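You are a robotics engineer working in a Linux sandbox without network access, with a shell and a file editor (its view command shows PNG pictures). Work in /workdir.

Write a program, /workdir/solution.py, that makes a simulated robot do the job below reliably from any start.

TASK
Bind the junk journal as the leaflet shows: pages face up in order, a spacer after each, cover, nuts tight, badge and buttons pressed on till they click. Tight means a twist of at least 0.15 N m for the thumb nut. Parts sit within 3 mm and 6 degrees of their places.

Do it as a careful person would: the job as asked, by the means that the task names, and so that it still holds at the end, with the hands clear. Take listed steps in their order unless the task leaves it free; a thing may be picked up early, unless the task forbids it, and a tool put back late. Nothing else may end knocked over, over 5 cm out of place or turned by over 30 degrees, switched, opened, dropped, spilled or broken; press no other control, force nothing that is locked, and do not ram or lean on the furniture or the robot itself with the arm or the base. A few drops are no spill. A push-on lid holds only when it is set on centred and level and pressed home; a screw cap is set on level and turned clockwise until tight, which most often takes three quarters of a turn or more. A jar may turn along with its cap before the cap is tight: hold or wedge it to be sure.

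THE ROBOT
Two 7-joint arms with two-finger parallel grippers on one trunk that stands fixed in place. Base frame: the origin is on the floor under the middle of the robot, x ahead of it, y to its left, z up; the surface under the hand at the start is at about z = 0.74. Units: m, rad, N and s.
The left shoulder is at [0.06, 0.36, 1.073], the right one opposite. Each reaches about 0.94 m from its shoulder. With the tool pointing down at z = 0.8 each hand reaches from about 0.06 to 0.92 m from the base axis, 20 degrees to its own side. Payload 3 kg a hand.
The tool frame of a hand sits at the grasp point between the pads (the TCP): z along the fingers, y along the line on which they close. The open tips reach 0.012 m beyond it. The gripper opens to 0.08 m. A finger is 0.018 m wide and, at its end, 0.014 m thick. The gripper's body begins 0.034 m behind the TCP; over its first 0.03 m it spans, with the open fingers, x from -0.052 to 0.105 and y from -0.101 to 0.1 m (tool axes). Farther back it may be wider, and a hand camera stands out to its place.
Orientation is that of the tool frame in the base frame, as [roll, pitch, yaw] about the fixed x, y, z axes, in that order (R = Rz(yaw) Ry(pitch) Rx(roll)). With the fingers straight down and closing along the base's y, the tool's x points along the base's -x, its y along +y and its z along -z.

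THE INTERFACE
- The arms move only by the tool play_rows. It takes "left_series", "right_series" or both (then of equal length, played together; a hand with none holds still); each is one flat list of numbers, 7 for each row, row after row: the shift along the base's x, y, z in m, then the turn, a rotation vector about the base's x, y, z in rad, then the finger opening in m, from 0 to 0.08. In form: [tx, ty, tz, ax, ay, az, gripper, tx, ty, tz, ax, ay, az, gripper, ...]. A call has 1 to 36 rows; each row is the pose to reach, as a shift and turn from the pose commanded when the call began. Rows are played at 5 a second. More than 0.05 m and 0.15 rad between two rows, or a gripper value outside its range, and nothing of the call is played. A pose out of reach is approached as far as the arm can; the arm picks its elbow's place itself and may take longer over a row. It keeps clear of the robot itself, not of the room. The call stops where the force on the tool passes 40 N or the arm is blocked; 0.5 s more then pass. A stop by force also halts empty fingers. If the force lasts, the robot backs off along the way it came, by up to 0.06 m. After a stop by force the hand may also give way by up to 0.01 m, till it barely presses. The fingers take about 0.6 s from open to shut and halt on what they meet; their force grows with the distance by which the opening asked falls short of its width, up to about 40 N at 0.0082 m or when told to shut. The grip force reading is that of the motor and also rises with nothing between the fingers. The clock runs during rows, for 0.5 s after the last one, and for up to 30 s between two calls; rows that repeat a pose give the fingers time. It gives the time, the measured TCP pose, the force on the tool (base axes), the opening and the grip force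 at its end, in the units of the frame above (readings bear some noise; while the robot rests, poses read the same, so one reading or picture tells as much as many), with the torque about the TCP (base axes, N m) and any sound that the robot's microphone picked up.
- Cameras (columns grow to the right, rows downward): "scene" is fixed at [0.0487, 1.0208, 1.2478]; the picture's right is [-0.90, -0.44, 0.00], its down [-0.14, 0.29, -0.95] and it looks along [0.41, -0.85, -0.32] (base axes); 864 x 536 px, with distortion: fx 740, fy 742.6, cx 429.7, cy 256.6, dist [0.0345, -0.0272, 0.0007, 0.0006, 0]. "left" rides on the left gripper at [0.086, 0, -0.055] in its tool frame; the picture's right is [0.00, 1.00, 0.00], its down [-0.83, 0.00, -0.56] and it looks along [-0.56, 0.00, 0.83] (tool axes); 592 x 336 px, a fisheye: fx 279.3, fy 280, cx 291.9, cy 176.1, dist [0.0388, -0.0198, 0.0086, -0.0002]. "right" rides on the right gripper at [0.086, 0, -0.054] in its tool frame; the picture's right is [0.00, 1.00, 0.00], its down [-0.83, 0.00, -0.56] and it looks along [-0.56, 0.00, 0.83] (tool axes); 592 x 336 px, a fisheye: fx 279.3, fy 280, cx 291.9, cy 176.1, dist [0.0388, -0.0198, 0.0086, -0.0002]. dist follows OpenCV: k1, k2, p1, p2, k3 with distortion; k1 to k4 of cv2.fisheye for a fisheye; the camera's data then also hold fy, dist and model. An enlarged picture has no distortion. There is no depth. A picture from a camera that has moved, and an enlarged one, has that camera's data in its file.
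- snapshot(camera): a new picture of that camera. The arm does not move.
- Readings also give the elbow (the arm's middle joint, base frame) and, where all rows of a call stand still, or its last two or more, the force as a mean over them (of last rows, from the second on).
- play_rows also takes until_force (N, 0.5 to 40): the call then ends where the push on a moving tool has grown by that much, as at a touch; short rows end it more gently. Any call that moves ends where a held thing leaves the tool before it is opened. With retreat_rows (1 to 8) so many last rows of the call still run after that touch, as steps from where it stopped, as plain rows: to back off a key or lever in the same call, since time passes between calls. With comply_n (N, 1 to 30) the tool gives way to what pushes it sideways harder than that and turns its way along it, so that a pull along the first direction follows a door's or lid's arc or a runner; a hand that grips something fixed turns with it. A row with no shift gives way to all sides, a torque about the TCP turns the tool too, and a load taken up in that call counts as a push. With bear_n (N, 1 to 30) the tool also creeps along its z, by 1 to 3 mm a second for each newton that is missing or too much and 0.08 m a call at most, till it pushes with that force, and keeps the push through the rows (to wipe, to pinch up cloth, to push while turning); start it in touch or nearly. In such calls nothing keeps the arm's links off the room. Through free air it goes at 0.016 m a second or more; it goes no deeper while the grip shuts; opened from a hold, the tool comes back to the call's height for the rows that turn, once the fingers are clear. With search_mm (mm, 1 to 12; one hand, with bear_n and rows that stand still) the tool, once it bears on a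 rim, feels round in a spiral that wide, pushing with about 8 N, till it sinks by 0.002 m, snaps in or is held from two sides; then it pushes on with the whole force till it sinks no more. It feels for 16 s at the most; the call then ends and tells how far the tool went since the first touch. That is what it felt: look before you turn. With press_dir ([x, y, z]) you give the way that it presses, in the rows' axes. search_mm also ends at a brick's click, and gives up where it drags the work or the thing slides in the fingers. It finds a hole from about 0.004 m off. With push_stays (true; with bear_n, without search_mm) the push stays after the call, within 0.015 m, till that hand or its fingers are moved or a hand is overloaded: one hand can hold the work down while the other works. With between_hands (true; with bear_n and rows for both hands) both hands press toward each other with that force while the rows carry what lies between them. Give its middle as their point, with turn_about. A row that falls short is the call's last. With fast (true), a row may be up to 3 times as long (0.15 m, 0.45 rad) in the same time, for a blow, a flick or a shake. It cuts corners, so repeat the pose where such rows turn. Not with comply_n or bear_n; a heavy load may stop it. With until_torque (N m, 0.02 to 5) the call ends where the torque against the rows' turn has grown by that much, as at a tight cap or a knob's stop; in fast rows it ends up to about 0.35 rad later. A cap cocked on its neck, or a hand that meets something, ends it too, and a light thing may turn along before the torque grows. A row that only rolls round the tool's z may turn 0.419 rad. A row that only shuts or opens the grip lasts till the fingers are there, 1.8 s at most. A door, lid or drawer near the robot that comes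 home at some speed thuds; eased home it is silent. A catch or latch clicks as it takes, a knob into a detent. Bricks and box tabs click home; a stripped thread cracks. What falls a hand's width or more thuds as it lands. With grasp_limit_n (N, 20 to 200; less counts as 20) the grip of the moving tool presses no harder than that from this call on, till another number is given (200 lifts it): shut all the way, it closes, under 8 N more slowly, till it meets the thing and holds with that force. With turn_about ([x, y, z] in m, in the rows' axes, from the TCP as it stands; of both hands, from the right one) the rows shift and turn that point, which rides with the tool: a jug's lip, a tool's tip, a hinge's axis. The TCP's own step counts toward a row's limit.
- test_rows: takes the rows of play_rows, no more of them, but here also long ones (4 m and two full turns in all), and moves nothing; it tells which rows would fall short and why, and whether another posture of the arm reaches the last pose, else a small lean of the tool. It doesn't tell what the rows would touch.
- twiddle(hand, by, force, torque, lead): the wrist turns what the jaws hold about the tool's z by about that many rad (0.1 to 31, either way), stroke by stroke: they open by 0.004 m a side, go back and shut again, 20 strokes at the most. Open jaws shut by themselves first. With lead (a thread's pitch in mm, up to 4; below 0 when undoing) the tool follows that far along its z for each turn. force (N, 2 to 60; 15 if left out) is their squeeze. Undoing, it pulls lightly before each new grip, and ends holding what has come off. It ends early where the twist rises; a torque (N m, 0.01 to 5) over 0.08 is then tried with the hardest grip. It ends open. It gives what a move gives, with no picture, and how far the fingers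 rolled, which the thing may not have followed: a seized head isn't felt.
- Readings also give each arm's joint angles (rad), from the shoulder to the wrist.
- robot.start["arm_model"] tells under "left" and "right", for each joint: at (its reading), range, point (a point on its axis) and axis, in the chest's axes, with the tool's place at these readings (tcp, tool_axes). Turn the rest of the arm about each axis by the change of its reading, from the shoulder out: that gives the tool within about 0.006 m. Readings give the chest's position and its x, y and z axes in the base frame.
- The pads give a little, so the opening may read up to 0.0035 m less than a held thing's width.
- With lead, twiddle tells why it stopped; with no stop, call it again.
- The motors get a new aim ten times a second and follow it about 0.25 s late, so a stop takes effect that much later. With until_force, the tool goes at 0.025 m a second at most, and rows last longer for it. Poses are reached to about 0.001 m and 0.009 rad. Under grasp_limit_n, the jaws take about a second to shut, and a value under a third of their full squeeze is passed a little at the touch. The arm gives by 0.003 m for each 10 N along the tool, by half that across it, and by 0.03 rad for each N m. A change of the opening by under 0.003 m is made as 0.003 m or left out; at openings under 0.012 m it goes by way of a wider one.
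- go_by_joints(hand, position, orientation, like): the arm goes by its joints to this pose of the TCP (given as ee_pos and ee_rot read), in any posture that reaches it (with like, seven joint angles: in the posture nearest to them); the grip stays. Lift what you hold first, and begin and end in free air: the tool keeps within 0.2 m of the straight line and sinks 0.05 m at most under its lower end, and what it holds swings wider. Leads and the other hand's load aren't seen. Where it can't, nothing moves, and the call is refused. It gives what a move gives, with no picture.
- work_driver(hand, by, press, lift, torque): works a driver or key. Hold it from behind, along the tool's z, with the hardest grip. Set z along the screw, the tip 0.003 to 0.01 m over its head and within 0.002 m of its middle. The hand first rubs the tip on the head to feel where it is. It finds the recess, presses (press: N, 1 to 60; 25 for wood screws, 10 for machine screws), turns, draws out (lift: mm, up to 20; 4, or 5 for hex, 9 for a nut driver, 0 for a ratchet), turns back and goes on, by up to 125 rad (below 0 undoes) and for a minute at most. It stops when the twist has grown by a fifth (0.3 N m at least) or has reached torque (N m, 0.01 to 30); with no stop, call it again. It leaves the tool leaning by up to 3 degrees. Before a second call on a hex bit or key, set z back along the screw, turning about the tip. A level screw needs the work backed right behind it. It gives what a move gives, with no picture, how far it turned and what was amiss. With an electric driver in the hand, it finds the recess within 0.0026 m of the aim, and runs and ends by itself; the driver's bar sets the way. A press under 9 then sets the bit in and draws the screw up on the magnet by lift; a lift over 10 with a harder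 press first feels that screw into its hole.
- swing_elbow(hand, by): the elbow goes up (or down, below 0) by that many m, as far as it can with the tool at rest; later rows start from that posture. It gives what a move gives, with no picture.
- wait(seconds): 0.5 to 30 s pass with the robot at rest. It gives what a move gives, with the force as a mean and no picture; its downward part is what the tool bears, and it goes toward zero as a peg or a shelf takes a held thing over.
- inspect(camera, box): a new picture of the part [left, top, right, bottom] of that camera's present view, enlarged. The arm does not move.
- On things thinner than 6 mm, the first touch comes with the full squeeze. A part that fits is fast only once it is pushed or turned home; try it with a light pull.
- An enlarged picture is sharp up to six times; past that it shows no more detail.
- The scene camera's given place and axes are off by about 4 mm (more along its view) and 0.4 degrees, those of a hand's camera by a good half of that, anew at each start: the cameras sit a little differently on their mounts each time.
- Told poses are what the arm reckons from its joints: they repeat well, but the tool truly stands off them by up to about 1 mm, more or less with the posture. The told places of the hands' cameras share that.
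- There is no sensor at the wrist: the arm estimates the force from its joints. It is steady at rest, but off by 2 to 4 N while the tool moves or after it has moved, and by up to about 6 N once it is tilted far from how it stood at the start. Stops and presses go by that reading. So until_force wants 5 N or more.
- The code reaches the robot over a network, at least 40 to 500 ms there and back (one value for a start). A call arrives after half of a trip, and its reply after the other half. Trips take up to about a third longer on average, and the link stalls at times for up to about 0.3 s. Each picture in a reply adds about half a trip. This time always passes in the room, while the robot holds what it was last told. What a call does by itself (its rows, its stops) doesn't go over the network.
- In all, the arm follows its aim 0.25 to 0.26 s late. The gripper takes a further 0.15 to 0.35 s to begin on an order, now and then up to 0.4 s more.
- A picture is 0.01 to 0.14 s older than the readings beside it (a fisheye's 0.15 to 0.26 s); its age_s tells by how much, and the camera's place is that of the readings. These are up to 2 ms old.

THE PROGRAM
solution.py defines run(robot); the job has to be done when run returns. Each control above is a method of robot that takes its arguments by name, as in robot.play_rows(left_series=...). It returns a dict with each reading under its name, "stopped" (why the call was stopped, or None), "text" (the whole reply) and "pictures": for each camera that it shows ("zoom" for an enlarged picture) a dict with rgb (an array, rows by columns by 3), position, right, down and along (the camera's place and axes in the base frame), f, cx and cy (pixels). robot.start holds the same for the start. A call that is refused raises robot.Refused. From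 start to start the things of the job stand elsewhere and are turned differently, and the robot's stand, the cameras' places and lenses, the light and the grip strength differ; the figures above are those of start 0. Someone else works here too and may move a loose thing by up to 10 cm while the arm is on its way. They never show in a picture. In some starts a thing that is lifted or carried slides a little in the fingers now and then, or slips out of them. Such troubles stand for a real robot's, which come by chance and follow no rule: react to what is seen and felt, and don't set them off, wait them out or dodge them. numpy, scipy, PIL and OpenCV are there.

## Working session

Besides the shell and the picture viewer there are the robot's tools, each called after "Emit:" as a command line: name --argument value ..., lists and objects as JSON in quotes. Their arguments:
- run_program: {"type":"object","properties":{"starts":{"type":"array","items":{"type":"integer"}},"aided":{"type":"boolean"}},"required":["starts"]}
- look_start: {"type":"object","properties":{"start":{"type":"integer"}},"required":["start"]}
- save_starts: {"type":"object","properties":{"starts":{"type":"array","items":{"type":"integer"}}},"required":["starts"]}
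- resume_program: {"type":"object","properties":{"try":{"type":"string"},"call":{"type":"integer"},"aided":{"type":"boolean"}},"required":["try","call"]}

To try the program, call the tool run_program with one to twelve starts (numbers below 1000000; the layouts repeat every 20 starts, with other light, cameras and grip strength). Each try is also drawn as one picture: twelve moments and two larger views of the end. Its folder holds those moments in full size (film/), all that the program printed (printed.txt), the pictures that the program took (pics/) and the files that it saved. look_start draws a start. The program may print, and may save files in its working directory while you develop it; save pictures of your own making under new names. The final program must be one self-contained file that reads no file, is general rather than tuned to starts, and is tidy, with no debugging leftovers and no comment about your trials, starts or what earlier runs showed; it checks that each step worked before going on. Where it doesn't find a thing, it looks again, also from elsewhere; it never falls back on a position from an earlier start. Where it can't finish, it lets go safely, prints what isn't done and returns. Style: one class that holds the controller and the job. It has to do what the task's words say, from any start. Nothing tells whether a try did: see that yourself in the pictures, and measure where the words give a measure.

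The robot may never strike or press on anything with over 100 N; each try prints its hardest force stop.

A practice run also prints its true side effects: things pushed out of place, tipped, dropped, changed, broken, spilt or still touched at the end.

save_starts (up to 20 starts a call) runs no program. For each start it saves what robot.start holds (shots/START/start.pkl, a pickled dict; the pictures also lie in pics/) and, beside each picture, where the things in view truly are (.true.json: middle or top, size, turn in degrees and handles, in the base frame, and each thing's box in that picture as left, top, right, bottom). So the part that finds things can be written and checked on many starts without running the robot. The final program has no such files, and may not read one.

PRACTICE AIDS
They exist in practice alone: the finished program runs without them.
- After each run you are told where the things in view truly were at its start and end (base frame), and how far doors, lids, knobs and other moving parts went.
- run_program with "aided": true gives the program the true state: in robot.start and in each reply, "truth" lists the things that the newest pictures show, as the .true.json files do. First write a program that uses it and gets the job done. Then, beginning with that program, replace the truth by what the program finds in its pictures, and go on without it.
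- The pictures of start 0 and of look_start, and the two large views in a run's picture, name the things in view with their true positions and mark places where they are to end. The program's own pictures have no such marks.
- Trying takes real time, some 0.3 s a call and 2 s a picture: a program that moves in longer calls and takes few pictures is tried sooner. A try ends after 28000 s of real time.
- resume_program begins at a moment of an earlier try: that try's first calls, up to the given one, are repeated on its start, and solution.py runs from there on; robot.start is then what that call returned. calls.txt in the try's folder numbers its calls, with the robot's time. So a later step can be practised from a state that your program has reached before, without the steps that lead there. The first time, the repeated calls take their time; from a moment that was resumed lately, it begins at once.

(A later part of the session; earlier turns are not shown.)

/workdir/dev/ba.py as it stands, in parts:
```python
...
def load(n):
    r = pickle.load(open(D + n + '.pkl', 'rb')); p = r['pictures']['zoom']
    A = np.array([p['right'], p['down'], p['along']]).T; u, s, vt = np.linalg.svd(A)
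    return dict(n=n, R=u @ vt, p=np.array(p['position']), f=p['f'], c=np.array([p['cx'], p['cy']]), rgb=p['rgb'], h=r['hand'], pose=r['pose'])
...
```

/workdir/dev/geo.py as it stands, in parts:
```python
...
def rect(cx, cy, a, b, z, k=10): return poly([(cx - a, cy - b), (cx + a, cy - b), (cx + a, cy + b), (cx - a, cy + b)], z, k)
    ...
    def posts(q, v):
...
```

View /workdir/dev/v.png

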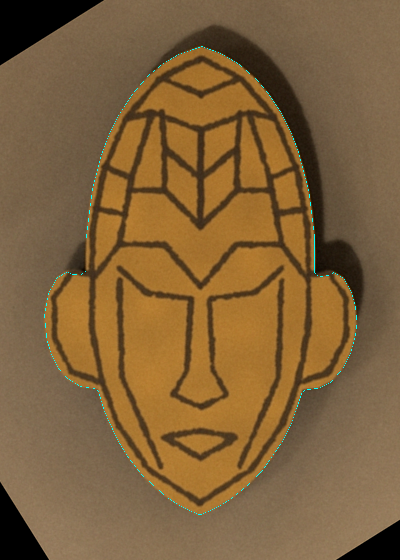

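```bash
cd /workdir; mkdir -p src; cat > src/1_head.py <<'EOF'
"""Binds the junk journal: pages and spacers, cover, thumb nuts, badge and buttons.

Lengths are in mm, angles in rad; a pose is a 4 x 4 matrix. A part's frame lies in the middle of
its underside, with x toward its top end (the cut corners of a page, the crown of the mask).
"""
import cv2
import numpy as np
from scipy.spatial.transform import Rotation

PAGE_ORDER = ("blue", "red", "yellow", "green", "purple")
TABLE_GUESS = 740.0
TIP = 12.0                        # the fingertips, beyond the tool's frame
CARRY = 105.0                     # height over the table at which the tool clears the posts
BACK_TOP, POST_TOP, POST_RADIUS = 20.0, 76.0, 2.5
POSTS = ((42.0, 19.0), (-42.0, 19.0))
BADGE_STUD = (0.0, -9.0)
BUTTON_STUDS = ((47.0, -11.0), (-47.0, -11.0))
SHOULDER = {"left": np.array([60.0, 360.0, 1073.0]), "right": np.array([60.0, -360.0, 1073.0])}
SIDE = {"left": 1.0, "right": -1.0}
DOWN = np.diag([-1.0, 1.0, -1.0, 1.0])


# ---------------------------------------------------------------- poses

def pose(x=0.0, y=0.0, z=0.0, yaw=0.0, pitch=0.0):
    matrix = np.eye(4)
    matrix[:3, :3] = Rotation.from_euler("yz", [pitch, yaw]).as_matrix()
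    matrix[:3, 3] = x, y, z
    return matrix


def nudge(six):
    """The pose of a shift and a rotation vector."""
    matrix = np.eye(4)
    matrix[:3, :3] = cv2.Rodrigues(np.array(six[3:], float))[0]
    matrix[:3, 3] = six[:3]
    return matrix


def six_of(matrix):
    return np.r_[matrix[:3, 3], Rotation.from_matrix(matrix[:3, :3]).as_rotvec()]


def inv(matrix):
    return np.linalg.inv(matrix)


def apply(matrix, points):
    return np.asarray(points, float) @ matrix[:3, :3].T + matrix[:3, 3]


def yaw_of(matrix):
    return np.arctan2(matrix[1, 0], matrix[0, 0])


def lean_of(matrix):
    return np.arccos(np.clip(abs(matrix[2, 2]), 0.0, 1.0))


def levelled(matrix):
    return pose(*matrix[:3, 3], yaw_of(matrix))


def at_height(matrix, z):
    return pose(z=z - matrix[2, 3]) @ matrix


def wrap(angle, middle=0.0, period=2 * np.pi):
    return (angle - middle + period / 2) % period - period / 2 + middle


def apart(first, second):
    """The level distance between two poses."""
    return np.linalg.norm(first[:2, 3] - second[:2, 3])


# ---------------------------------------------------------------- shapes
# Edges are rows of nine numbers: a point, the edge's direction there, and the normal of the face
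# that has to be turned to the camera for the edge to show.

def rim(corners, z, step, closed=True, wall=False):
    """Edge samples along an anticlockwise polygon; with wall, only where its wall is seen."""
    corners = np.array(corners, float)
    ends = np.roll(corners, -1, axis=0)
    rows = []
    for a, b in list(zip(corners, ends))[:None if closed else -1]:
        length = np.linalg.norm(b - a)
        along = (b - a) / length
        facing = (along[1], -along[0], 0) if wall else (0, 0, 1)
        count = max(1, round(length / step))
        rows += [(*(a + (b - a) * (i + 0.5) / count), z, *along, 0, *facing) for i in range(count)]
    return np.array(rows)


def box(x, y, half_x, half_y):
    return [(x - half_x, y - half_y), (x + half_x, y - half_y), (x + half_x, y + half_y), (x - half_x, y + half_y)]


def circle(x, y, radius, count):
    turn = np.arange(count) * 2 * np.pi / count
    return np.c_[x + radius * np.cos(turn), y + radius * np.sin(turn)]


def ring(x, y, radius, z, count, wall=False):
    return rim(circle(x, y, radius / np.cos(np.pi / count), count), z, np.inf, wall=wall)


def slab(corners, height, step):
    return np.vstack([rim(corners, height, step), rim(corners, 0.0, 2 * step, wall=True)])


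def post_edges(eye):
    """The outline of the two round-tipped posts, as seen from eye."""
    rows = []
    for x, y in POSTS:
        ball = np.array([x, y, POST_TOP - POST_RADIUS])
        sight = (eye - ball) / np.linalg.norm(eye - ball)
        across = np.cross([0, 0, 1], sight)
        across /= np.linalg.norm(across)
        up = np.cross(sight, across)
        for drop in np.linspace(2, 30, 8):
            rows += [(*(ball + side * POST_RADIUS * across - [0, 0, drop]), 0, 0, 1, *sight) for side in (-1, 1)]
        for turn in np.linspace(0.2, np.pi - 0.2, 8):
            out = np.cos(turn) * across + np.sin(turn) * up
            rows.append((*(ball + POST_RADIUS * out), *np.cross(sight, out), *sight))
    return np.array(rows)


SHEET = [(-68, -28), (59, -28), (68, -19), (68, 19), (59, 28), (-68, 28)]
STRIP = box(0, 0, 53, 7)
PLATE = box(0, 0, 90, 50)
HALF_MASK = [(22.6, 2.2), (21.7, 3.8), (20.3, 5.4), (18.7, 6.8), (16.7, 8.1), (14.9, 9.0), (12.8, 9.85), (9.0, 10.8),
             (4.2, 11.4), (0.6, 11.4), (0.7, 13.4), (0.2, 14.4), (-1.3, 15.15), (-3.4, 15.6), (-5.8, 15.45),
             (-7.4, 14.9), (-8.8, 14.2), (-10.0, 13.2), (-10.7, 12.0), (-11.0, 10.2), (-13.6, 9.4), (-16.0, 8.25),
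             (-17.7, 7.2), (-19.5, 5.8), (-21.7, 3.3), (-22.6, 1.9)]
MASK = [(23.4, 0)] + HALF_MASK + [(-23.4, 0)] + [(x, -y) for x, y in HALF_MASK[::-1]]
BLOCKS = ([box(x, y, 9.1, 4.2) for x in (-54.75, 54.75) for y in (-32.7, 32.7)]
          + [box(x, 0, 4.65, 13.9) for x in (-73.2, 73.2)])

SHAPES = {
    "jig": dict(outline=PLATE, top=5.0, edges=np.vstack(
        [rim(PLATE, 5.0, 7)] + [rim(block, 19.3, 4) for block in BLOCKS] + [ring(0, y, 3.5, 6.4, 10) for y in (-41, 41)])),
    "page": dict(outline=SHEET, top=2.5, width=56.0, edges=np.vstack(
        [slab(SHEET, 2.5, 3)] + [ring(x, y, 2.9, 2.5, 20) for x, y in POSTS])),
    "cover": dict(outline=SHEET, top=4.0, width=56.0, edges=np.vstack(
        [slab(SHEET, 4.0, 3), rim(box(0, 10, 65, 0.65), 4.0, 8), rim(box(*BADGE_STUD, 2.85, 2.85), 7.6, 2)]
        + [ring(x, y, 2.9, 4.0, 12) for x, y in POSTS] + [ring(x, y, 1.2, 8.9, 6) for x, y in BUTTON_STUDS])),
    "spacer": dict(outline=STRIP, top=6.0, width=14.0, edges=np.vstack(
        [slab(STRIP, 6.0, 2.5)] + [ring(x, 0, 2.95, 6.0, 24) for x, _ in POSTS])),
    "nut": dict(outline=circle(0, 0, 11.2, 24), top=12.0, width=22.5, edges=np.vstack(
        [ring(0, 0, 10.7, 12.0, 48), ring(0, 0, 3.36, 12.0, 32), ring(0, 0, 11.0, 3.0, 32, wall=True)])),
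    "button": dict(outline=circle(0, 0, 8.5, 24), top=5.0, width=17.0, edges=np.vstack(
        [ring(0, 0, 8.5, 5.0, 48), ring(0, 0, 8.5, 0.1, 48, wall=True)])),
    "badge": dict(outline=MASK, top=8.0, width=31.0, edges=slab(MASK, 8.0, 1.5)),
}


# ---------------------------------------------------------------- pictures

def project(view, points):
    """Pixels of points given in the camera's frame."""
    x, y, z = np.moveaxis(points, -1, 0)
    if view["dist"] is None:
        scale = 1 / np.maximum(z, 1.0)
    else:
        radius = np.maximum(np.hypot(x, y), 1e-9)
        angle = np.arctan2(radius, z)
        scale = angle * np.polyval([*view["dist"][::-1], 1.0], angle ** 2) / radius
    return np.stack([view["cx"] + view["fx"] * x * scale, view["cy"] + view["fy"] * y * scale], axis=-1)


def sample(image, pixels):
    pixels = pixels.astype(np.float32)
    return cv2.remap(image, pixels[..., 0], pixels[..., 1], cv2.INTER_LINEAR, borderMode=cv2.BORDER_REPLICATE)


def in_sight(view, points):
    """Which points of the base frame lie in the picture and are not hidden by the gripper."""
    seen = apply(inv(view["camera"]), points)
    pixels = project(view, seen)
    height, width = view["image"].shape[:2]
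    clear = (seen[..., 2] > 10) & ((pixels > 3) & (pixels < [width - 4, height - 4])).all(axis=-1)
    to_tool = inv(view["tool"])
    eye = apply(to_tool, view["camera"][:3, 3])
    rays = apply(to_tool, points) - eye + 1e-9
    half = view["opening"] / 2
    for side in (-1, 1):
        for corners in (((-10, half - 0.3, -6), (10, half + 15.5, 13)), ((-12, half + 7, -38), (12, half + 26, -5)),
                        ((-24, -1, -90), (24, 104, -35))):
            steps = [(np.multiply(corner, (1, side, 1)) - eye) / rays for corner in corners]
            enter, leave = np.minimum(*steps).max(axis=-1), np.maximum(*steps).min(axis=-1)
            clear &= (enter > leave) | (enter > 0.99) | (leave < 0)
    return clear


def plan_view(view, plane, half_x, half_y, grain):
    """The picture as drawn on the x-y plane of a pose: colours, where they are seen, and the x, y of each cell."""
    xs, ys = (grain * np.arange(-round(half / grain), round(half / grain) + 1) for half in (half_x, half_y))
    cells = np.stack(np.meshgrid(xs, ys, [0.0], indexing="ij"), axis=-1)[:, :, 0]
    points = apply(plane, cells)
    spread = grain * view["fx"] / np.linalg.norm(plane[:3, 3] - view["camera"][:3, 3])
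    image = cv2.GaussianBlur(view["image"], (0, 0), 0.35 * spread) if spread > 1.5 else view["image"]
    return sample(image, project(view, apply(inv(view["camera"]), points))), in_sight(view, points), cells[..., :2]


def edge_maps(colours, seen):
    """How clear an edge runs through each cell of a plan view, for each of twelve directions."""
    logs = cv2.GaussianBlur(np.log(colours + 15), (0, 0), 0.7)
    along_x, along_y = np.gradient(logs, axis=(0, 1))
    maps = []
    for turn in np.arange(12) * np.pi / 12:
        across = np.linalg.norm(along_y * np.cos(turn) - along_x * np.sin(turn), axis=2)
        along = np.linalg.norm(along_x * np.cos(turn) + along_y * np.sin(turn), axis=2)
        clear = np.maximum(across - along, 0)
        maps.append(np.where(seen, clear / (clear + 0.05), 0.25).astype(np.float32))
    return maps


def match_scores(maps, edges, yaw, grain):
    """How well the edges, turned by yaw, fit with their origin at each cell."""
    turned = apply(pose(yaw=yaw), edges[:, :3])[:, :2]
    bins = np.round((np.arctan2(edges[:, 4], edges[:, 3]) + yaw) * 12 / np.pi).astype(int) % 12
    rows, columns = maps[0].shape
    total = np.zeros((rows, columns), np.float32)
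    for (i, j), index in zip(np.round(turned / grain).astype(int), bins):
        total[max(0, -i):rows - max(0, i), max(0, -j):columns - max(0, j)] += \
            maps[index][max(0, i):rows + min(0, i), max(0, j):columns + min(0, j)]
    return total / len(edges)


def top_edges(kind, eye):
    """The upper edges of a shape, cast from eye (in its frame) onto the plane of its top."""
    shape = SHAPES[kind]
    edges = shape["edges"][shape["edges"][:, 8] > 0].copy()
    edges[:, :3] = eye + (edges[:, :3] - eye) * (eye[2] - shape["top"]) / (eye[2] - edges[:, 2:3])
    return edges


def match(view, kind, guess, span, yaws=(0.0,), grain=0.7):
    """The best pose within span of the guess, in the guess's plane, and its score."""
    shape = SHAPES[kind]
    size = np.linalg.norm(shape["outline"], axis=1).max() + span + 4
    colours, seen, cells = plan_view(view, guess @ pose(z=shape["top"]), size, size, grain)
    maps = edge_maps(colours, seen)
    eye = apply(inv(guess), view["camera"][:3, 3])
    allowed = np.linalg.norm(cells, axis=2) <= span
    best, best_score = guess, 0.0
    for yaw in yaws:
        scores = allowed * match_scores(maps, top_edges(kind, apply(pose(yaw=-yaw), eye)), yaw, grain)
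        cell = np.unravel_index(scores.argmax(), scores.shape)
        if scores[cell] > best_score:
            best, best_score = guess @ pose(*cells[cell], yaw=yaw), float(scores[cell])
    return best, best_score


def trace(view, kind, where, reach):
    """Looks across each edge that should show, as far as reach, for the edge in the picture.

    Gives the model's points, the pixels found, the directions looked along, the pixels to a mm,
    and the edges' contrast (zero where there is none).
    """
    eye = apply(inv(where), view["camera"][:3, 3])
    edges = SHAPES[kind]["edges"]
    if kind == "jig":
        edges = np.vstack([edges, post_edges(eye)])
    sight = eye - edges[:, :3]
    facing = (sight * edges[:, 6:]).sum(axis=1) > 0.1 * np.linalg.norm(sight, axis=1)
    edges = edges[facing & in_sight(view, apply(where, edges[:, :3]))]
    if len(edges) < 12:
        return None
    to_camera = inv(view["camera"]) @ where
    points = apply(to_camera, edges[:, :3])
    pixels = project(view, points)
    along = project(view, apply(to_camera, edges[:, :3] + 0.1 * edges[:, 3:6])) - pixels
    along /= np.linalg.norm(along, axis=1, keepdims=True)
    across = along[:, ::-1] * [-1, 1]
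    scale = view["fx"] / np.linalg.norm(points, axis=1)
    width = np.maximum(reach * scale, 1.0)[:, None]
    count = int(4 * width.max()) + 6
    offsets = 0.5 * np.arange(-count, count + 1)
    line = pixels[:, None] + offsets[:, None] * across[:, None]
    stride = np.clip(0.15 * scale, 0.7, 2.0)[:, None, None] * along[:, None]
    profile = sum(sample(view["image"], line + i * stride) for i in range(-2, 3)) / 5
    slope = np.linalg.norm(profile[:, 4:] - profile[:, :-4], axis=2)
    contrast = (slope / (profile[:, 2:-2].mean(axis=2) + 40))[:, 1:-1]
    before, middle, after, offsets = slope[:, :-2], slope[:, 1:-1], slope[:, 2:], offsets[3:-3]
    merit = (middle >= before) * (middle > after) * (contrast > 0.035) * contrast / (contrast + 0.15)
    merit = merit * np.exp(-0.5 * (offsets / width) ** 2) * (abs(offsets) < 2 * width + 1)
    peak = np.arange(len(edges)), merit.argmax(axis=1)
    bend = np.minimum(before[peak] - 2 * middle[peak] + after[peak], -1e-6)
    found = offsets[peak[1]] + np.clip(0.25 * (before[peak] - after[peak]) / bend, -0.5, 0.5)
    return edges[:, :3], pixels + found[:, None] * across, across, scale, contrast[peak] * (merit[peak] > 0)


def solve(misfit, start, slack, tolerance):
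    """Robust least squares; slack is how far each unknown is expected to stray from zero."""
    values, slack = np.array(start, float), np.array(slack, float)
    for _ in range(4):
        errors, weights = misfit(values)
        slopes = np.array([(misfit(values + step)[0] - errors) / 1e-3 for step in np.diag(1e-3 * slack)]).T
        weights = weights / (1 + (errors / tolerance) ** 2) / tolerance ** 2
        normal = slopes.T @ (weights[:, None] * slopes) + np.eye(len(values))
        values -= slack * np.linalg.solve(normal, slopes.T @ (weights * errors) + values / slack)
    return values


def edge_errors(view, where, traced):
    """The distances in mm between traced edges and those of the model, and their weights."""
    points, found, across, scale, contrast = traced
    pixels = project(view, apply(inv(view["camera"]) @ where, points))
    return ((pixels - found) * across).sum(axis=1) / scale, contrast / (contrast + 0.1)


def fit(views, kind, guess, slack, reach=1.5):
    """Lays a shape's edges on those in the pictures; gives its pose and the share of edges found there."""
    values = np.zeros(6)
    for width in np.geomspace(reach, 0.25, 6):
        traces = [(view, trace(view, kind, guess @ nudge(values), width)) for view in views]
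        traces = [(view, traced) for view, traced in traces if traced]
        if not traces:
            return guess, 0.0

        def misfit(trial):
            where = guess @ nudge(trial)
            return np.hstack([edge_errors(view, where, traced) for view, traced in traces])

        values = solve(misfit, values, slack, 0.5 * width)
    errors, weights = misfit(values)
    scale = np.hstack([traced[3] for _, traced in traces])
    near = abs(errors) < np.maximum(0.45 if kind == "nut" else 0.25, 0.9 / scale)
    return guess @ nudge(values), float(np.mean(near & (weights > 0)))


FREE = (3, 3, 3, 0.05, 0.05, 0.05)
FLAT = (3, 3, 0.3, 1e-3, 1e-3, 0.05)


class Unfinished(Exception):
    """A step could not be done."""

EOF
cat > src/2_ctrl.py <<'EOF'

class Binder:
    """The controller of both arms and the job."""

    def __init__(self, robot):
        self.robot = robot
        self.reading = robot.start
        self.opening = {hand: 80.0 for hand in SIDE}
        self.lens = {hand: robot.start["pictures"][hand] for hand in SIDE}
        self.mount = {hand: inv(self.start_tool(hand)) @ self.told_camera(self.lens[hand]) for hand in SIDE}
        self.mount_error = {hand: np.eye(4) for hand in SIDE}
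        self.table = TABLE_GUESS
        self.jig = None
        self.jig_for = {}

    # ------------------------------------------------------------ arms

    def start_tool(self, hand):
        tool = self.tool(hand)
        axes = np.array(self.robot.start["arm_model"][hand]["tool_axes"]) @ self.robot.start["chest axes"]
        tool[:3, :3] = Rotation.from_matrix(axes.T).as_matrix()
        return tool

    def tool(self, hand):
        tool = pose(*np.multiply(self.reading[hand + "_ee_pos"], 1000))
        tool[:3, :3] = Rotation.from_euler("xyz", self.reading[hand + "_ee_rot"]).as_matrix()
        return tool

    def width(self, hand):
        return 1000 * self.reading[hand + "_width"]

    def heading(self, hand, tool):
        """The tool's yaw, unwrapped to the range through which that wrist turns."""
        return wrap(yaw_of(tool @ DOWN), -1.4 * SIDE[hand])

    def play(self, hand, tools, **options):
        """Plays one row for each tool pose; gives the reason of a stop, if any."""
        start = self.tool(hand)
        series = []
        for tool in tools:
            turn = Rotation.from_matrix(tool[:3, :3] @ start[:3, :3].T).as_rotvec()
            series += [*(tool[:3, 3] - start[:3, 3]) / 1000, *turn, self.opening[hand] / 1000]
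        self.reading = self.robot.play_rows(**{hand + "_series": [float(value) for value in series]}, **options)
        return self.reading["stopped"]

    def move(self, hand, *goals, pace=40.0, rest=1, **options):
        """Goes along straight lines through the goals, by pace mm a row; gives the reason of a stop, if any."""
        tools, last = [], self.tool(hand)
        for goal in goals:
            turn = self.heading(hand, goal) - self.heading(hand, last)
            lean = six_of(inv(last) @ pose(yaw=-turn) @ goal)[3:]
            shift = goal[:3, 3] - last[:3, 3]
            count = int(max(np.linalg.norm(shift) / pace, (abs(turn) + np.linalg.norm(lean)) / 0.13)) + 1
            for part in np.arange(1, count + 1) / count:
                tool = pose(yaw=part * turn) @ last @ nudge([0, 0, 0, *(part * lean)])
                tool[:3, 3] = last[:3, 3] + part * shift
                tools.append(tool)
            last = goal
        while tools:
            count = 20 if abs(self.heading(hand, last) - self.heading(hand, self.tool(hand))) > 2.5 else 30
            rows, tools = tools[:count], tools[count:]
            stop = self.play(hand, rows + ([] if tools else [last] * rest), **options)
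            if stop:
                return stop
        return None

    def settle(self, hand, goal):
        """Goes to the goal and takes out what the arm fell short by."""
        for _ in range(4):
            stop = self.move(hand, goal, pace=15.0)
            error = six_of(inv(goal) @ self.tool(hand))
            if stop or (np.linalg.norm(error[:2]) < 0.3 and abs(error[2]) < 0.5 and np.linalg.norm(error[3:]) < 0.004):
                break
        return stop

    def travel(self, hand, goal):
        """Goes up, over and down to the goal, clear of the posts."""
        start, safe = self.tool(hand), self.table + CARRY
        goals = [goal]
        if apart(start, goal) > 15 or abs(self.heading(hand, goal) - self.heading(hand, start)) > 0.3:
            goals = [at_height(tool, safe) for tool in (start, goal) if tool[2, 3] < safe - 3] + goals
        return self.move(hand, *goals)

    def set_fingers(self, hand, opening, **options):
        self.opening[hand] = opening
        self.play(hand, [self.tool(hand)] * 3, **options)

    def park(self, hand):
        self.travel(hand, pose(400, 400 * SIDE[hand], self.table + 230) @ DOWN)

    def in_reach(self, hand, tool):
        wrist = tool[:3, 3] - 207 * tool[:3, 2] - SHOULDER[hand]
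        return np.linalg.norm(wrist) < 795

    # ------------------------------------------------------------ cameras

    @staticmethod
    def told_camera(picture):
        camera = pose(*np.multiply(picture["position"], 1000))
        camera[:3, :3] = Rotation.from_matrix(np.c_[picture["right"], picture["down"], picture["along"]]).as_matrix()
        return camera

    def view_of(self, hand, picture):
        told = self.told_camera(picture)
        return dict(camera=told @ self.mount_error[hand], tool=told @ inv(self.mount[hand]), opening=self.width(hand),
                    image=cv2.GaussianBlur(picture["rgb"].astype(np.float32), (0, 0), 0.7),
                    fx=picture["f"], fy=picture.get("fy", picture["f"]), cx=picture["cx"], cy=picture["cy"],
                    dist=picture.get("dist"))

    def snapshot(self, hand):
        return self.view_of(hand, self.robot.snapshot(camera=hand)["pictures"][hand])

    def close_up(self, hand, points):
        """An enlarged picture that takes in these points."""
        lens = self.view_of(hand, self.lens[hand])
        camera = self.tool(hand) @ self.mount[hand] @ self.mount_error[hand]
        pixels = project(lens, apply(inv(camera), points))
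        size = np.array(lens["image"].shape[1::-1])
        middle = np.clip((pixels.min(axis=0) + pixels.max(axis=0)) / 2, 30, size - 30)
        half = np.maximum(np.ptp(pixels, axis=0) / 2, 40)
        corners = np.r_[np.maximum(middle - half, 0), np.minimum(middle + half, size)]
        reply = self.robot.inspect(camera=hand, box=[int(value) for value in corners])
        return self.view_of(hand, reply["pictures"]["zoom"])

    def close_up_of(self, hand, kind, where, margin=6.0):
        shape = SHAPES[kind]
        half_x, half_y = np.abs(shape["outline"]).max(axis=0) + margin
        return self.close_up(hand, apply(where, [(x, y, shape["top"]) for x, y in box(0, 0, half_x, half_y)]))

    def aim(self, hand, point, distance, yaw=0.0, pitch=0.6):
        """Points the camera at a point, from straight above as far as pitch (0.6) and the arm's reach allow."""
        for lean in np.arange(pitch, -0.31, -0.1):
            tool = pose(yaw=yaw, pitch=lean) @ DOWN
            tool[:3, 3] = point - apply(tool @ self.mount[hand], [0, 0, distance])
            if self.in_reach(hand, tool):
                break
        self.travel(hand, tool)

    # ------------------------------------------------------------ the jig

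    def find_jig(self):
        for x, y in ((580, -130), (480, -250), (680, -50), (580, -350), (580, 100)):
            hand = "right" if y < 0 else "left"
            self.park("left" if y < 0 else "right")
            self.aim(hand, np.array([x, y, self.table]), 410)
            view = self.snapshot(hand)
            guess, _ = match(view, "jig", pose(x, y, self.table), 230, np.radians(np.arange(-24, 25, 3)), grain=2.0)
            view = self.close_up_of(hand, "jig", guess, margin=25)
            guess, _ = match(view, "jig", guess, 12, np.radians(np.arange(-3, 3.1, 0.5)))
            guess, share = fit([view], "jig", guess, FREE)
            if share > 0.6:
                self.jig = at_height(levelled(guess), self.table)
                return
        raise Unfinished("the jig with the back cover was not found")

    def calibrate(self, hand):
        """Finds how the camera sits on the hand, and where this arm meets the jig, from several sides."""
        middle, yaw = apply(self.jig, [0, 0, 25]), yaw_of(self.jig)
        sightings = []
        for turn, pitch in ((0.0, 0.6), (0.9, 0.2), (-0.9, 0.2), (0.0, -0.15), (0.0, None)):
            if pitch is None:
                self.travel(hand, self.jig @ pose(z=POST_TOP + 16) @ DOWN)
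            else:
                self.aim(hand, middle, 235, yaw + turn, pitch)
            view = self.close_up_of(hand, "jig", self.jig)
            guess, _ = match(view, "jig", self.jig, 10, np.radians(np.arange(-1.5, 1.6, 0.5)))
            where, share = fit([view], "jig", guess, FREE)
            if share > 0.6:
                sightings.append((view["camera"], inv(view["camera"]) @ where))
        if len(sightings) < 4 or share <= 0.6:
            raise Unfinished("the %s camera could not be calibrated on the jig" % hand)

        def misfit(values):
            jig = self.jig @ nudge(values[6:])
            errors = np.hstack([six_of(inv(jig) @ camera @ nudge(values[:6]) @ seen) * [1, 1, 1, 300, 300, 300]
                                for camera, seen in sightings])
            return errors, np.ones_like(errors)

        slack = [2.5] * 3 + [0.005] * 3 + [8, 8, 3, 5e-4, 5e-4, 0.03]
        values = solve(misfit, solve(misfit, np.zeros(12), slack, 3.0), slack, 0.4)
        self.mount_error[hand] = nudge(values[:6])
        camera, seen = sightings[-1]
        tips = camera @ self.mount_error[hand] @ seen @ pose(y=POSTS[0][1], z=POST_TOP)
        self.jig_for[hand] = levelled(tips) @ pose(y=-POSTS[0][1], z=-POST_TOP)
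        self.jig = self.jig_for[hand]
        self.table = self.jig[2, 3]
        self.note("calibrated", hand, values * ([1] * 3 + [1000] * 3 + [1] * 3 + [1000] * 3), six_of(self.jig), misfit(values)[0].std())

    def note(self, *a):
        pass
EOF
cat > dev/hooks.py <<'EOF'

# ======== development hooks
import pickle as _pk, time as _time
np.set_printoptions(precision=2, suppress=True, linewidth=200)
_LOG = open('log.txt', 'w'); _VIEWS = []
def _note(self, *a):
    print('[%.0f]' % self.reading['t'], *[round(float(x), 2) if isinstance(x, (float, np.floating)) else x for x in a], file=_LOG, flush=True)
Binder.note = _note
def p6(T): return np.r_[T[:3, 3], np.degrees(Rotation.from_matrix(T[:3, :3]).as_euler('xyz'))]
_vo = Binder.view_of
def _view_of(self, hand, picture):
    v = _vo(self, hand, picture)
    if picture is not self.lens[hand]:
        v['n'] = len(_VIEWS); _VIEWS.append(1)
        _pk.dump({**{k: x for k, x in v.items() if k != 'image'}, 'jpg': cv2.imencode('.webp', picture['rgb'], [cv2.IMWRITE_WEBP_QUALITY, 98])[1], 'hand': hand, 'table': self.table, 'jig': self.jig}, open('v%03d.pkl' % v['n'], 'wb'))
    return v
Binder.view_of = _view_of
_fit = fit; _FITS = open('fits.pkl', 'wb')
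def fit(views, kind, guess, slack, *a, **k):
    w, s = _fit(views, kind, guess, slack, *a, **k)
    print('    fit', [v['n'] for v in views], kind, p6(w), 'moved', p6(inv(guess) @ w), round(s, 2), file=_LOG, flush=True)
    _pk.dump(([v['n'] for v in views], kind, guess, slack, w, s), _FITS); _FITS.flush()
    return w, s
_play = Binder.play
def _play2(self, hand, tools, **o):
    stop = _play(self, hand, tools, **o); r = self.reading
    extra = {k: v for k, v in r.items() if 'sound' in k or 'heard' in k or 'search' in k}
    if stop or o or extra: self.note('  play', hand, o, p6(self.tool(hand) @ DOWN), 'F', r[hand + '_ft_force'], 'w', self.width(hand), str(stop)[:90], extra)
    return stop
Binder.play = _play2
EOF
cat > dev/t_survey.py <<'EOF'
def run(robot):
    b = Binder(robot)
    b.find_jig()
    b.calibrate('right')
    for dx, dy in ((-110, -60), (-110, -290), (40, -230)):
        p = apply(b.jig, [dx, dy, 0]); b.aim('right', p, 340)
        b.close_up('right', p + np.array([[-150, -150, 0], [150, 150, 0]]))
    b.snapshot('right')
    b.park('right')
    b.calibrate('left')
    p = apply(b.jig, [-40, 225, 0]); b.aim('left', p, 340)
    b.close_up('left', p + np.array([[-150, -150, 0], [150, 150, 0]]))
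    b.snapshot('left')
EOF
cat > dev/build.sh <<'EOF'
#!/bin/bash
# build.sh [test tail]: development build; with no argument, the job with hooks
cd /workdir; cat src/*.py dev/hooks.py $1 > solution.py; python3 -m py_compile solution.py
EOF
chmod +x dev/build.sh; dev/build.sh dev/t_survey.py
```

```text
(no output)
```

Emit:
run_program --starts '[5,18,3]'

```text
start 5: the program ran to its end; ended at 50 s after 35 calls; force stops 0; side effects: none; picture: runs/006_start5/film.png
truly, at the start (base frame, m): blue page middle [0.52, 0.224, 0.758], turned -94.0 degrees; spacer strip middle [0.355, 0.325, 0.757], turned -90.0 degrees; red page middle [0.508, -0.141, 0.758], turned -83.0 degrees; spacer strip middle [0.355, 0.275, 0.757], turned -90.0 degrees; yellow page middle [0.516, 0.132, 0.758], turned -81.0 degrees; spacer strip middle [0.355, 0.225, 0.757], turned -90.0 degrees; green page middle [0.53, 0.308, 0.758], turned -91.0 degrees; spacer strip middle [0.355, 0.188, 0.748], turned -89.0 degrees; purple page middle [0.534, -0.316, 0.758], turned -88.0 degrees; spacer strip middle [0.355, 0.125, 0.757], turned -90.0 degrees; front cover middle [0.518, -0.226, 0.758], turned -87.0 degrees; thumb nut middle [0.495, -0.423, 0.746], turned -137.0 degrees; thumb nut middle [0.386, -0.406, 0.746], turned -59.0 degrees; mask badge middle [0.327, -0.023, 0.744], turned 60.0 degrees; bone button middle [0.438, -0.375, 0.744], turned 144.0 degrees; bone button middle [0.378, -0.179, 0.744], turned 141.0 degrees
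truly, at the end (base frame, m): blue page middle [0.52, 0.224, 0.758], turned -94.0 degrees; spacer strip middle [0.355, 0.325, 0.757], turned -90.0 degrees; red page middle [0.508, -0.141, 0.758], turned -83.0 degrees; spacer strip middle [0.355, 0.275, 0.757], turned -90.0 degrees; yellow page middle [0.516, 0.132, 0.758], turned -81.0 degrees; spacer strip middle [0.355, 0.225, 0.757], turned -90.0 degrees; green page middle [0.53, 0.308, 0.758], turned -91.0 degrees; spacer strip middle [0.355, 0.188, 0.748], turned -89.0 degrees; purple page middle [0.534, -0.316, 0.758], turned -88.0 degrees; spacer strip middle [0.355, 0.125, 0.757], turned -90.0 degrees; front cover middle [0.518, -0.226, 0.758], turned -87.0 degrees; thumb nut middle [0.495, -0.423, 0.746], turned -137.0 degrees; thumb nut middle [0.386, -0.406, 0.746], turned -59.0 degrees; mask badge middle [0.327, -0.023, 0.744], turned 60.0 degrees; bone button middle [0.438, -0.375, 0.744], turned 144.0 degrees; bone button middle [0.378, -0.179, 0.744], turned 141.0 degrees

start 18: the program ran to its end; ended at 48 s after 35 calls; force stops 0; side effects: none; picture: runs/006_start18/film.png
truly, at the start (base frame, m): blue page middle [0.755, 0.181, 0.758], turned -94.0 degrees; spacer strip middle [0.605, 0.275, 0.757], turned -90.0 degrees; red page middle [0.755, -0.187, 0.758], turned -85.0 degrees; spacer strip middle [0.605, 0.225, 0.757], turned -90.0 degrees; yellow page middle [0.778, 0.08, 0.758], turned -85.0 degrees; spacer strip middle [0.605, 0.175, 0.757], turned -90.0 degrees; green page middle [0.76, 0.272, 0.758], turned -89.0 degrees; spacer strip middle [0.605, 0.125, 0.757], turned -90.0 degrees; purple page middle [0.786, -0.361, 0.758], turned -96.0 degrees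; spacer strip middle [0.605, 0.075, 0.757], turned -90.0 degrees; front cover middle [0.773, -0.27, 0.758], turned -95.0 degrees; thumb nut middle [0.518, -0.003, 0.746], turned 100.0 degrees; thumb nut middle [0.526, -0.307, 0.746], turned 38.0 degrees; mask badge middle [0.609, -0.093, 0.744], turned 80.0 degrees; bone button middle [0.808, -0.453, 0.744], turned -48.0 degrees; bone button middle [0.591, -0.032, 0.744], turned 54.0 degrees
truly, at the end (base frame, m): blue page middle [0.755, 0.181, 0.758], turned -94.0 degrees; spacer strip middle [0.605, 0.275, 0.757], turned -90.0 degrees; red page middle [0.755, -0.187, 0.758], turned -85.0 degrees; spacer strip middle [0.605, 0.225, 0.757], turned -90.0 degrees; yellow page middle [0.778, 0.08, 0.758], turned -85.0 degrees; spacer strip middle [0.605, 0.175, 0.757], turned -90.0 degrees; green page middle [0.76, 0.272, 0.758], turned -89.0 degrees; spacer strip middle [0.605, 0.125, 0.757], turned -90.0 degrees; purple page middle [0.786, -0.361, 0.758], turned -96.0 degrees; spacer strip middle [0.605, 0.075, 0.757], turned -90.0 degrees; front cover middle [0.773, -0.27, 0.758], turned -95.0 degrees; thumb nut middle [0.518, -0.003, 0.746], turned 100.0 degrees; thumb nut middle [0.526, -0.307, 0.746], turned 38.0 degrees; mask badge middle [0.609, -0.093, 0.744], turned 80.0 degrees; bone button middle [0.808, -0.453, 0.744], turned -48.0 degrees; bone button middle [0.591, -0.032, 0.744], turned 54.0 degrees

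start 3: the program ran to its end; ended at 56 s after 35 calls; force stops 0; side effects: none; picture: runs/006_start3/film.png
truly, at the start (base frame, m): blue page middle [0.571, 0.069, 0.758], turned -92.0 degrees; spacer strip middle [0.405, 0.175, 0.757], turned -90.0 degrees; red page middle [0.565, -0.292, 0.758], turned -90.0 degrees; spacer strip middle [0.405, 0.125, 0.757], turned -90.0 degrees; yellow page middle [0.57, -0.015, 0.758], turned -90.0 degrees; spacer strip middle [0.405, 0.075, 0.757], turned -90.0 degrees; green page middle [0.563, 0.164, 0.758], turned -95.0 degrees; spacer strip middle [0.405, 0.025, 0.757], turned -90.0 degrees; purple page middle [0.57, -0.465, 0.758], turned -90.0 degrees; spacer strip middle [0.405, -0.025, 0.757], turned -90.0 degrees; front cover middle [0.564, -0.381, 0.758], turned -86.0 degrees; thumb nut middle [0.628, -0.081, 0.746], turned 59.0 degrees; thumb nut middle [0.339, -0.397, 0.746], turned -175.0 degrees; mask badge middle [0.541, -0.226, 0.744], turned -63.0 degrees; bone button middle [0.368, -0.204, 0.744], turned 132.0 degrees; bone button middle [0.414, -0.319, 0.744], turned 21.0 degrees
truly, at the end (base frame, m): blue page middle [0.571, 0.069, 0.758], turned -92.0 degrees; spacer strip middle [0.405, 0.175, 0.757], turned -90.0 degrees; red page middle [0.565, -0.292, 0.758], turned -90.0 degrees; spacer strip middle [0.405, 0.125, 0.757], turned -90.0 degrees; yellow page middle [0.57, -0.015, 0.758], turned -90.0 degrees; spacer strip middle [0.405, 0.075, 0.757], turned -90.0 degrees; green page middle [0.563, 0.164, 0.758], turned -95.0 degrees; spacer strip middle [0.405, 0.025, 0.757], turned -90.0 degrees; purple page middle [0.57, -0.465, 0.758], turned -90.0 degrees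; spacer strip middle [0.405, -0.025, 0.757], turned -90.0 degrees; front cover middle [0.564, -0.381, 0.758], turned -86.0 degrees; thumb nut middle [0.628, -0.081, 0.746], turned 59.0 degrees; thumb nut middle [0.339, -0.397, 0.746], turned -175.0 degrees; mask badge middle [0.541, -0.226, 0.744], turned -63.0 degrees; bone button middle [0.368, -0.204, 0.744], turned 132.0 degrees; bone button middle [0.414, -0.319, 0.744], turned 21.0 degrees
```

```bash
cd /workdir; for s in 5 18 3; do echo == $s; grep -v "  play" runs/006_start$s/log.txt | cut -c1-220 | grep -E "calib|fit \[(1|2|6)\]"; grep "  play" runs/006_start$s/log.txt | cut -c1-220; done
cat > dev/lib.py <<'EOF'
import sys, glob, pickle
exec(''.join(open(f).read() for f in sorted(glob.glob('/workdir/src/*.py'))))
np.set_printoptions(precision=2, suppress=True, linewidth=200)
def p6(T): return np.r_[T[:3, 3], np.degrees(Rotation.from_matrix(T[:3, :3]).as_euler('xyz'))]
def loadv(run, n):
    v = pickle.load(open(f'/workdir/runs/{run}/v{n:03d}.pkl', 'rb')); v['rgb'] = cv2.imdecode(v['jpg'], 1); v['n'] = n
    v['image'] = cv2.GaussianBlur(v['rgb'].astype(np.float32), (0, 0), 0.7); return v
def fits(run):
    f = open(f'/workdir/runs/{run}/fits.pkl', 'rb'); out = []
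    while True:
        try: out.append(pickle.load(f))
        except EOFError: return out
def draw(v, items=(), label=''):
    im = v['rgb'].copy()
    for kind, where in items:
        t = trace(v, kind, where, 0.25)
        if t is None: continue
        e, w = edge_errors(v, where, t)
        for u, a, b in zip(project(v, apply(inv(v['camera']) @ where, t[0])), e, w):
            cv2.circle(im, tuple((u * 8).round().astype(int)), 7, (0, 255, 255) if abs(a) < 0.3 and b > 0 else (255, 0, 255), -1, cv2.LINE_AA, 3)
    im = np.ascontiguousarray(im[::-1, ::-1]); cv2.putText(im, f"{v['n']} {label}", (3, 16), 0, 0.55, (0, 255, 255), 1, cv2.LINE_AA)
    return im
def sheet(ims, out='/workdir/dev/v.png', cols=4, scale=0.75):
    H = max(i.shape[0] for i in ims); W = max(i.shape[1] for i in ims); cols = min(cols, len(ims))
    M = np.zeros((H * ((len(ims) + cols - 1) // cols), W * cols, 3), np.uint8)
    for k, i in enumerate(ims): M[H * (k // cols):H * (k // cols) + i.shape[0], W * (k % cols):W * (k % cols) + i.shape[1]] = i
    cv2.imwrite(out, cv2.resize(M, None, fx=scale, fy=scale, interpolation=cv2.INTER_AREA)[..., ::-1])
EOF
cat > dev/show.py <<'EOF'
# show.py [scale=..] run:n,n,n-m ...
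exec(open('/workdir/dev/lib.py').read())
ims = []; opt = dict(scale=0.75, cols=4, raw=0)
for a in sys.argv[1:]:
    if '=' in a: k, x = a.split('='); opt[k] = type(opt[k])(x); continue
    run, ns = a.split(':'); F = fits(run)
    for part in ns.split(','):
        lo, hi = (part.split('-') * 2)[:2]
        for n in range(int(lo), int(hi) + 1):
            f = [x for x in F if n in x[0]]; f = [] if opt['raw'] else sorted(f, key=lambda x: x[5])[-1:]
            ims.append(draw(loadv(run, n), [(x[1], x[4]) for x in f], run.split('_')[1] + ' ' + ' '.join(f'{x[1]} {x[5]:.2f}' for x in f)))
sheet(ims, cols=opt['cols'], scale=opt['scale'])
EOF
python3 dev/show.py 006_start5:6-9,16 006_start18:7-9 006_start3:7-9,16
```

```text
== 5
    fit [1] jig [480.37  -0.38 737.87   0.16  -0.26   0.08] moved [-0.33  0.12 -2.13  0.16 -0.26  0.08] 0.75
    fit [2] jig [478.17   0.91 738.13   0.49  -0.07   0.06] moved [-0.1  -0.11 -1.87  0.49 -0.07 -0.02] 0.85
    fit [6] jig [481.34  -0.22 737.93   0.12  -0.37   0.06] moved [ 0.97  0.16 -2.07  0.12 -0.37 -0.02] 0.88
[20] calibrated right [ 1.63  1.44 -1.18  2.92 -1.51 -0.36  0.45  1.68 -0.69  0.18 -0.05 -1.38] [481.16   1.1  739.48   0.     0.     0.  ] 0.97
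[47] calibrated left [ 1.    1.37 -2.07  1.93  0.03 -1.68 -0.67 -0.55  0.78  0.05 -0.15  1.77] [480.33   0.62 740.34   0.     0.     0.  ] 0.62
== 18
    fit [1] jig [726.   -46.43 743.93   0.46   0.07   0.03] moved [-1.5  -1.13  3.93  0.46  0.07  0.03] 0.72
    fit [2] jig [724.67 -46.97 742.29   0.31   0.2    0.16] moved [-0.63  0.17  2.29  0.31  0.2  -0.37] 0.91
    fit [6] jig [724.08 -47.98 742.     0.23   0.17   0.14] moved [-1.22 -0.15  2.    0.23  0.17 -0.39] 0.87
[19] calibrated right [ 0.15  2.15  3.65 -2.54 -3.6  -1.45  2.44 -2.14  0.51  0.26  0.01  2.36] [728.3  -48.45 740.4    0.     0.     0.  ] 1.32
[45] calibrated left [ 0.91 -0.98  1.67  0.83  2.24  1.81  1.7  -1.34  0.46 -0.05  0.2   2.67] [730.14 -49.77 740.58   0.     0.     0.  ] 1.03
== 3
    fit [1] jig [ 530.11 -147.83  739.93    0.1    -0.13   -0.09] moved [-0.69  0.17 -0.07  0.1  -0.13 -0.09] 0.88
    fit [2] jig [ 529.8  -147.93  739.45    0.1    -0.01   -0.04] moved [-0.32 -0.1  -0.55  0.1  -0.01  0.05] 0.91
    fit [6] jig [ 530.12 -148.    739.59    0.12   -0.13    0.  ] moved [ 0.71 -0.16 -0.41  0.12 -0.13  0.1 ] 0.86
[23] calibrated right [-2.39  0.41 -0.24  1.14 -1.51 -1.33 -0.06 -2.76 -0.06  0.14 -0.04  1.92] [ 530.08 -150.66  739.91    0.      0.      0.  ] 1.13
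[52] calibrated left [ 1.28 -1.47 -0.19  4.01  1.8  -0.06  0.14 -0.34  0.22 -0.02  0.11  1.85] [ 530.17 -151.08  739.95    0.      0.      0.  ] 0.39
```

View /workdir/dev/v.png

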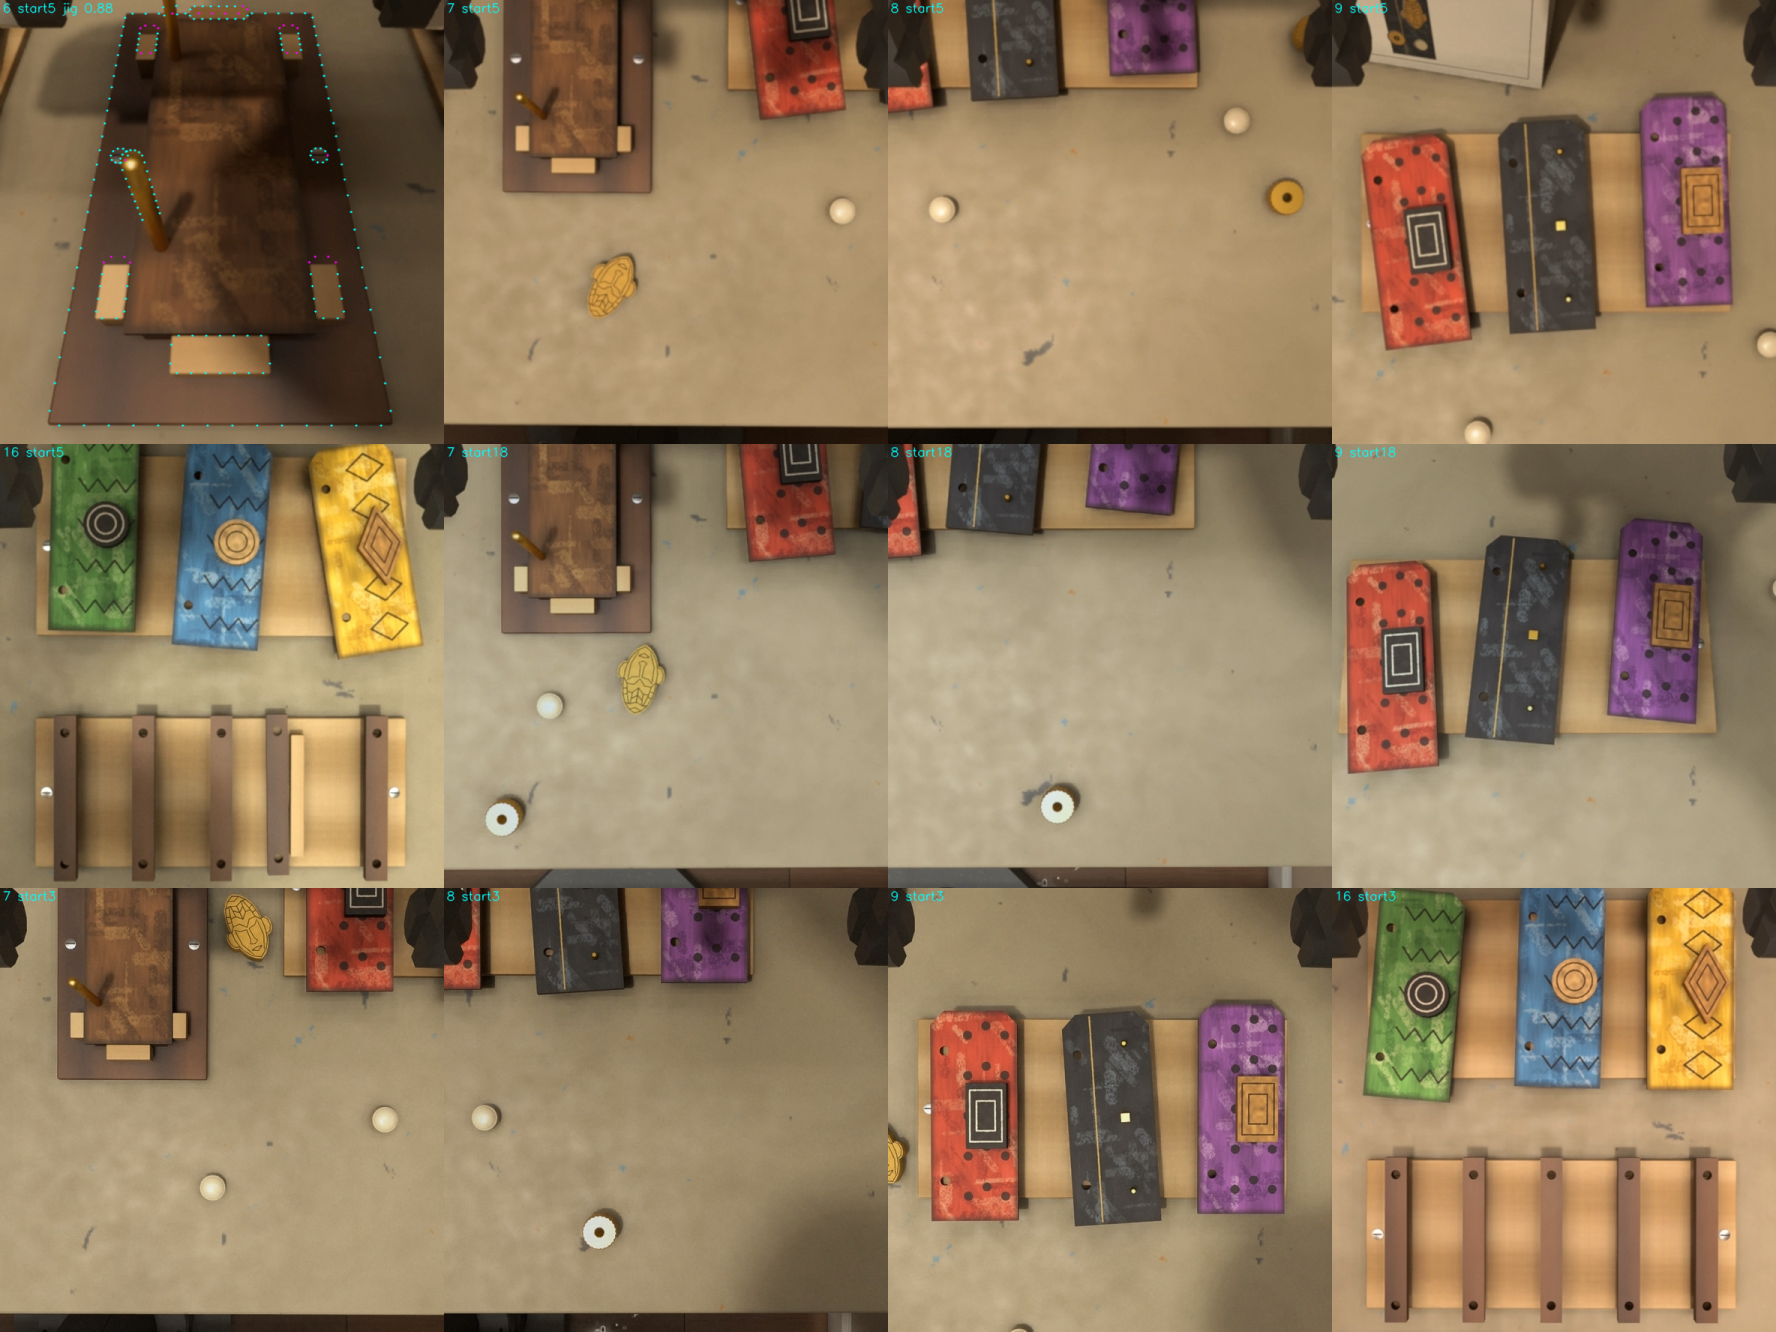

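```bash
cd /workdir; cat > dev/geo4.py <<'EOF'
import sys; sys.path.insert(0, 'dev')
from geo import *
V = [view(f'jig_{h}{k}') for h in ('right', 'left') for k in range(10)]
for bx, by, a, b in [(x, y, 8.4, 4.2) for x in (-54.75, 54.75) for y in (-32.7, 32.7)] + [(x, 0, 4.65, 13.9) for x in (-73.2, 73.2)]:
    fit(V, lambda q, v: rect(q['bx'], q['by'], q['a'], q['b'], q['z']), dict(x=630.76, y=-49.33, yaw=-0.02, bx=bx, by=by, a=a, b=b, z=19.3), fixed=('x', 'y', 'yaw'), rngs=(5, 4, 3, 2))
EOF
python3 dev/geo4.py
```

```text
{'bx': -55.95, 'by': -32.69, 'a': 7.94, 'b': 4.16, 'z': 19.3} med 0.06
{'bx': -55.97, 'by': 32.75, 'a': 7.95, 'b': 4.18, 'z': 19.35} med 0.08
{'bx': 53.2, 'by': -32.72, 'a': 11.23, 'b': 4.21, 'z': 19.32} med 0.08
{'bx': 52.02, 'by': 32.74, 'a': 7.49, 'b': 4.18, 'z': 19.37} med 0.1
{'bx': -73.21, 'by': 0.0, 'a': 4.66, 'b': 13.93, 'z': 19.37} med 0.08
{'bx': 73.24, 'by': 0.0, 'a': 4.65, 'b': 13.92, 'z': 19.27} med 0.06
```

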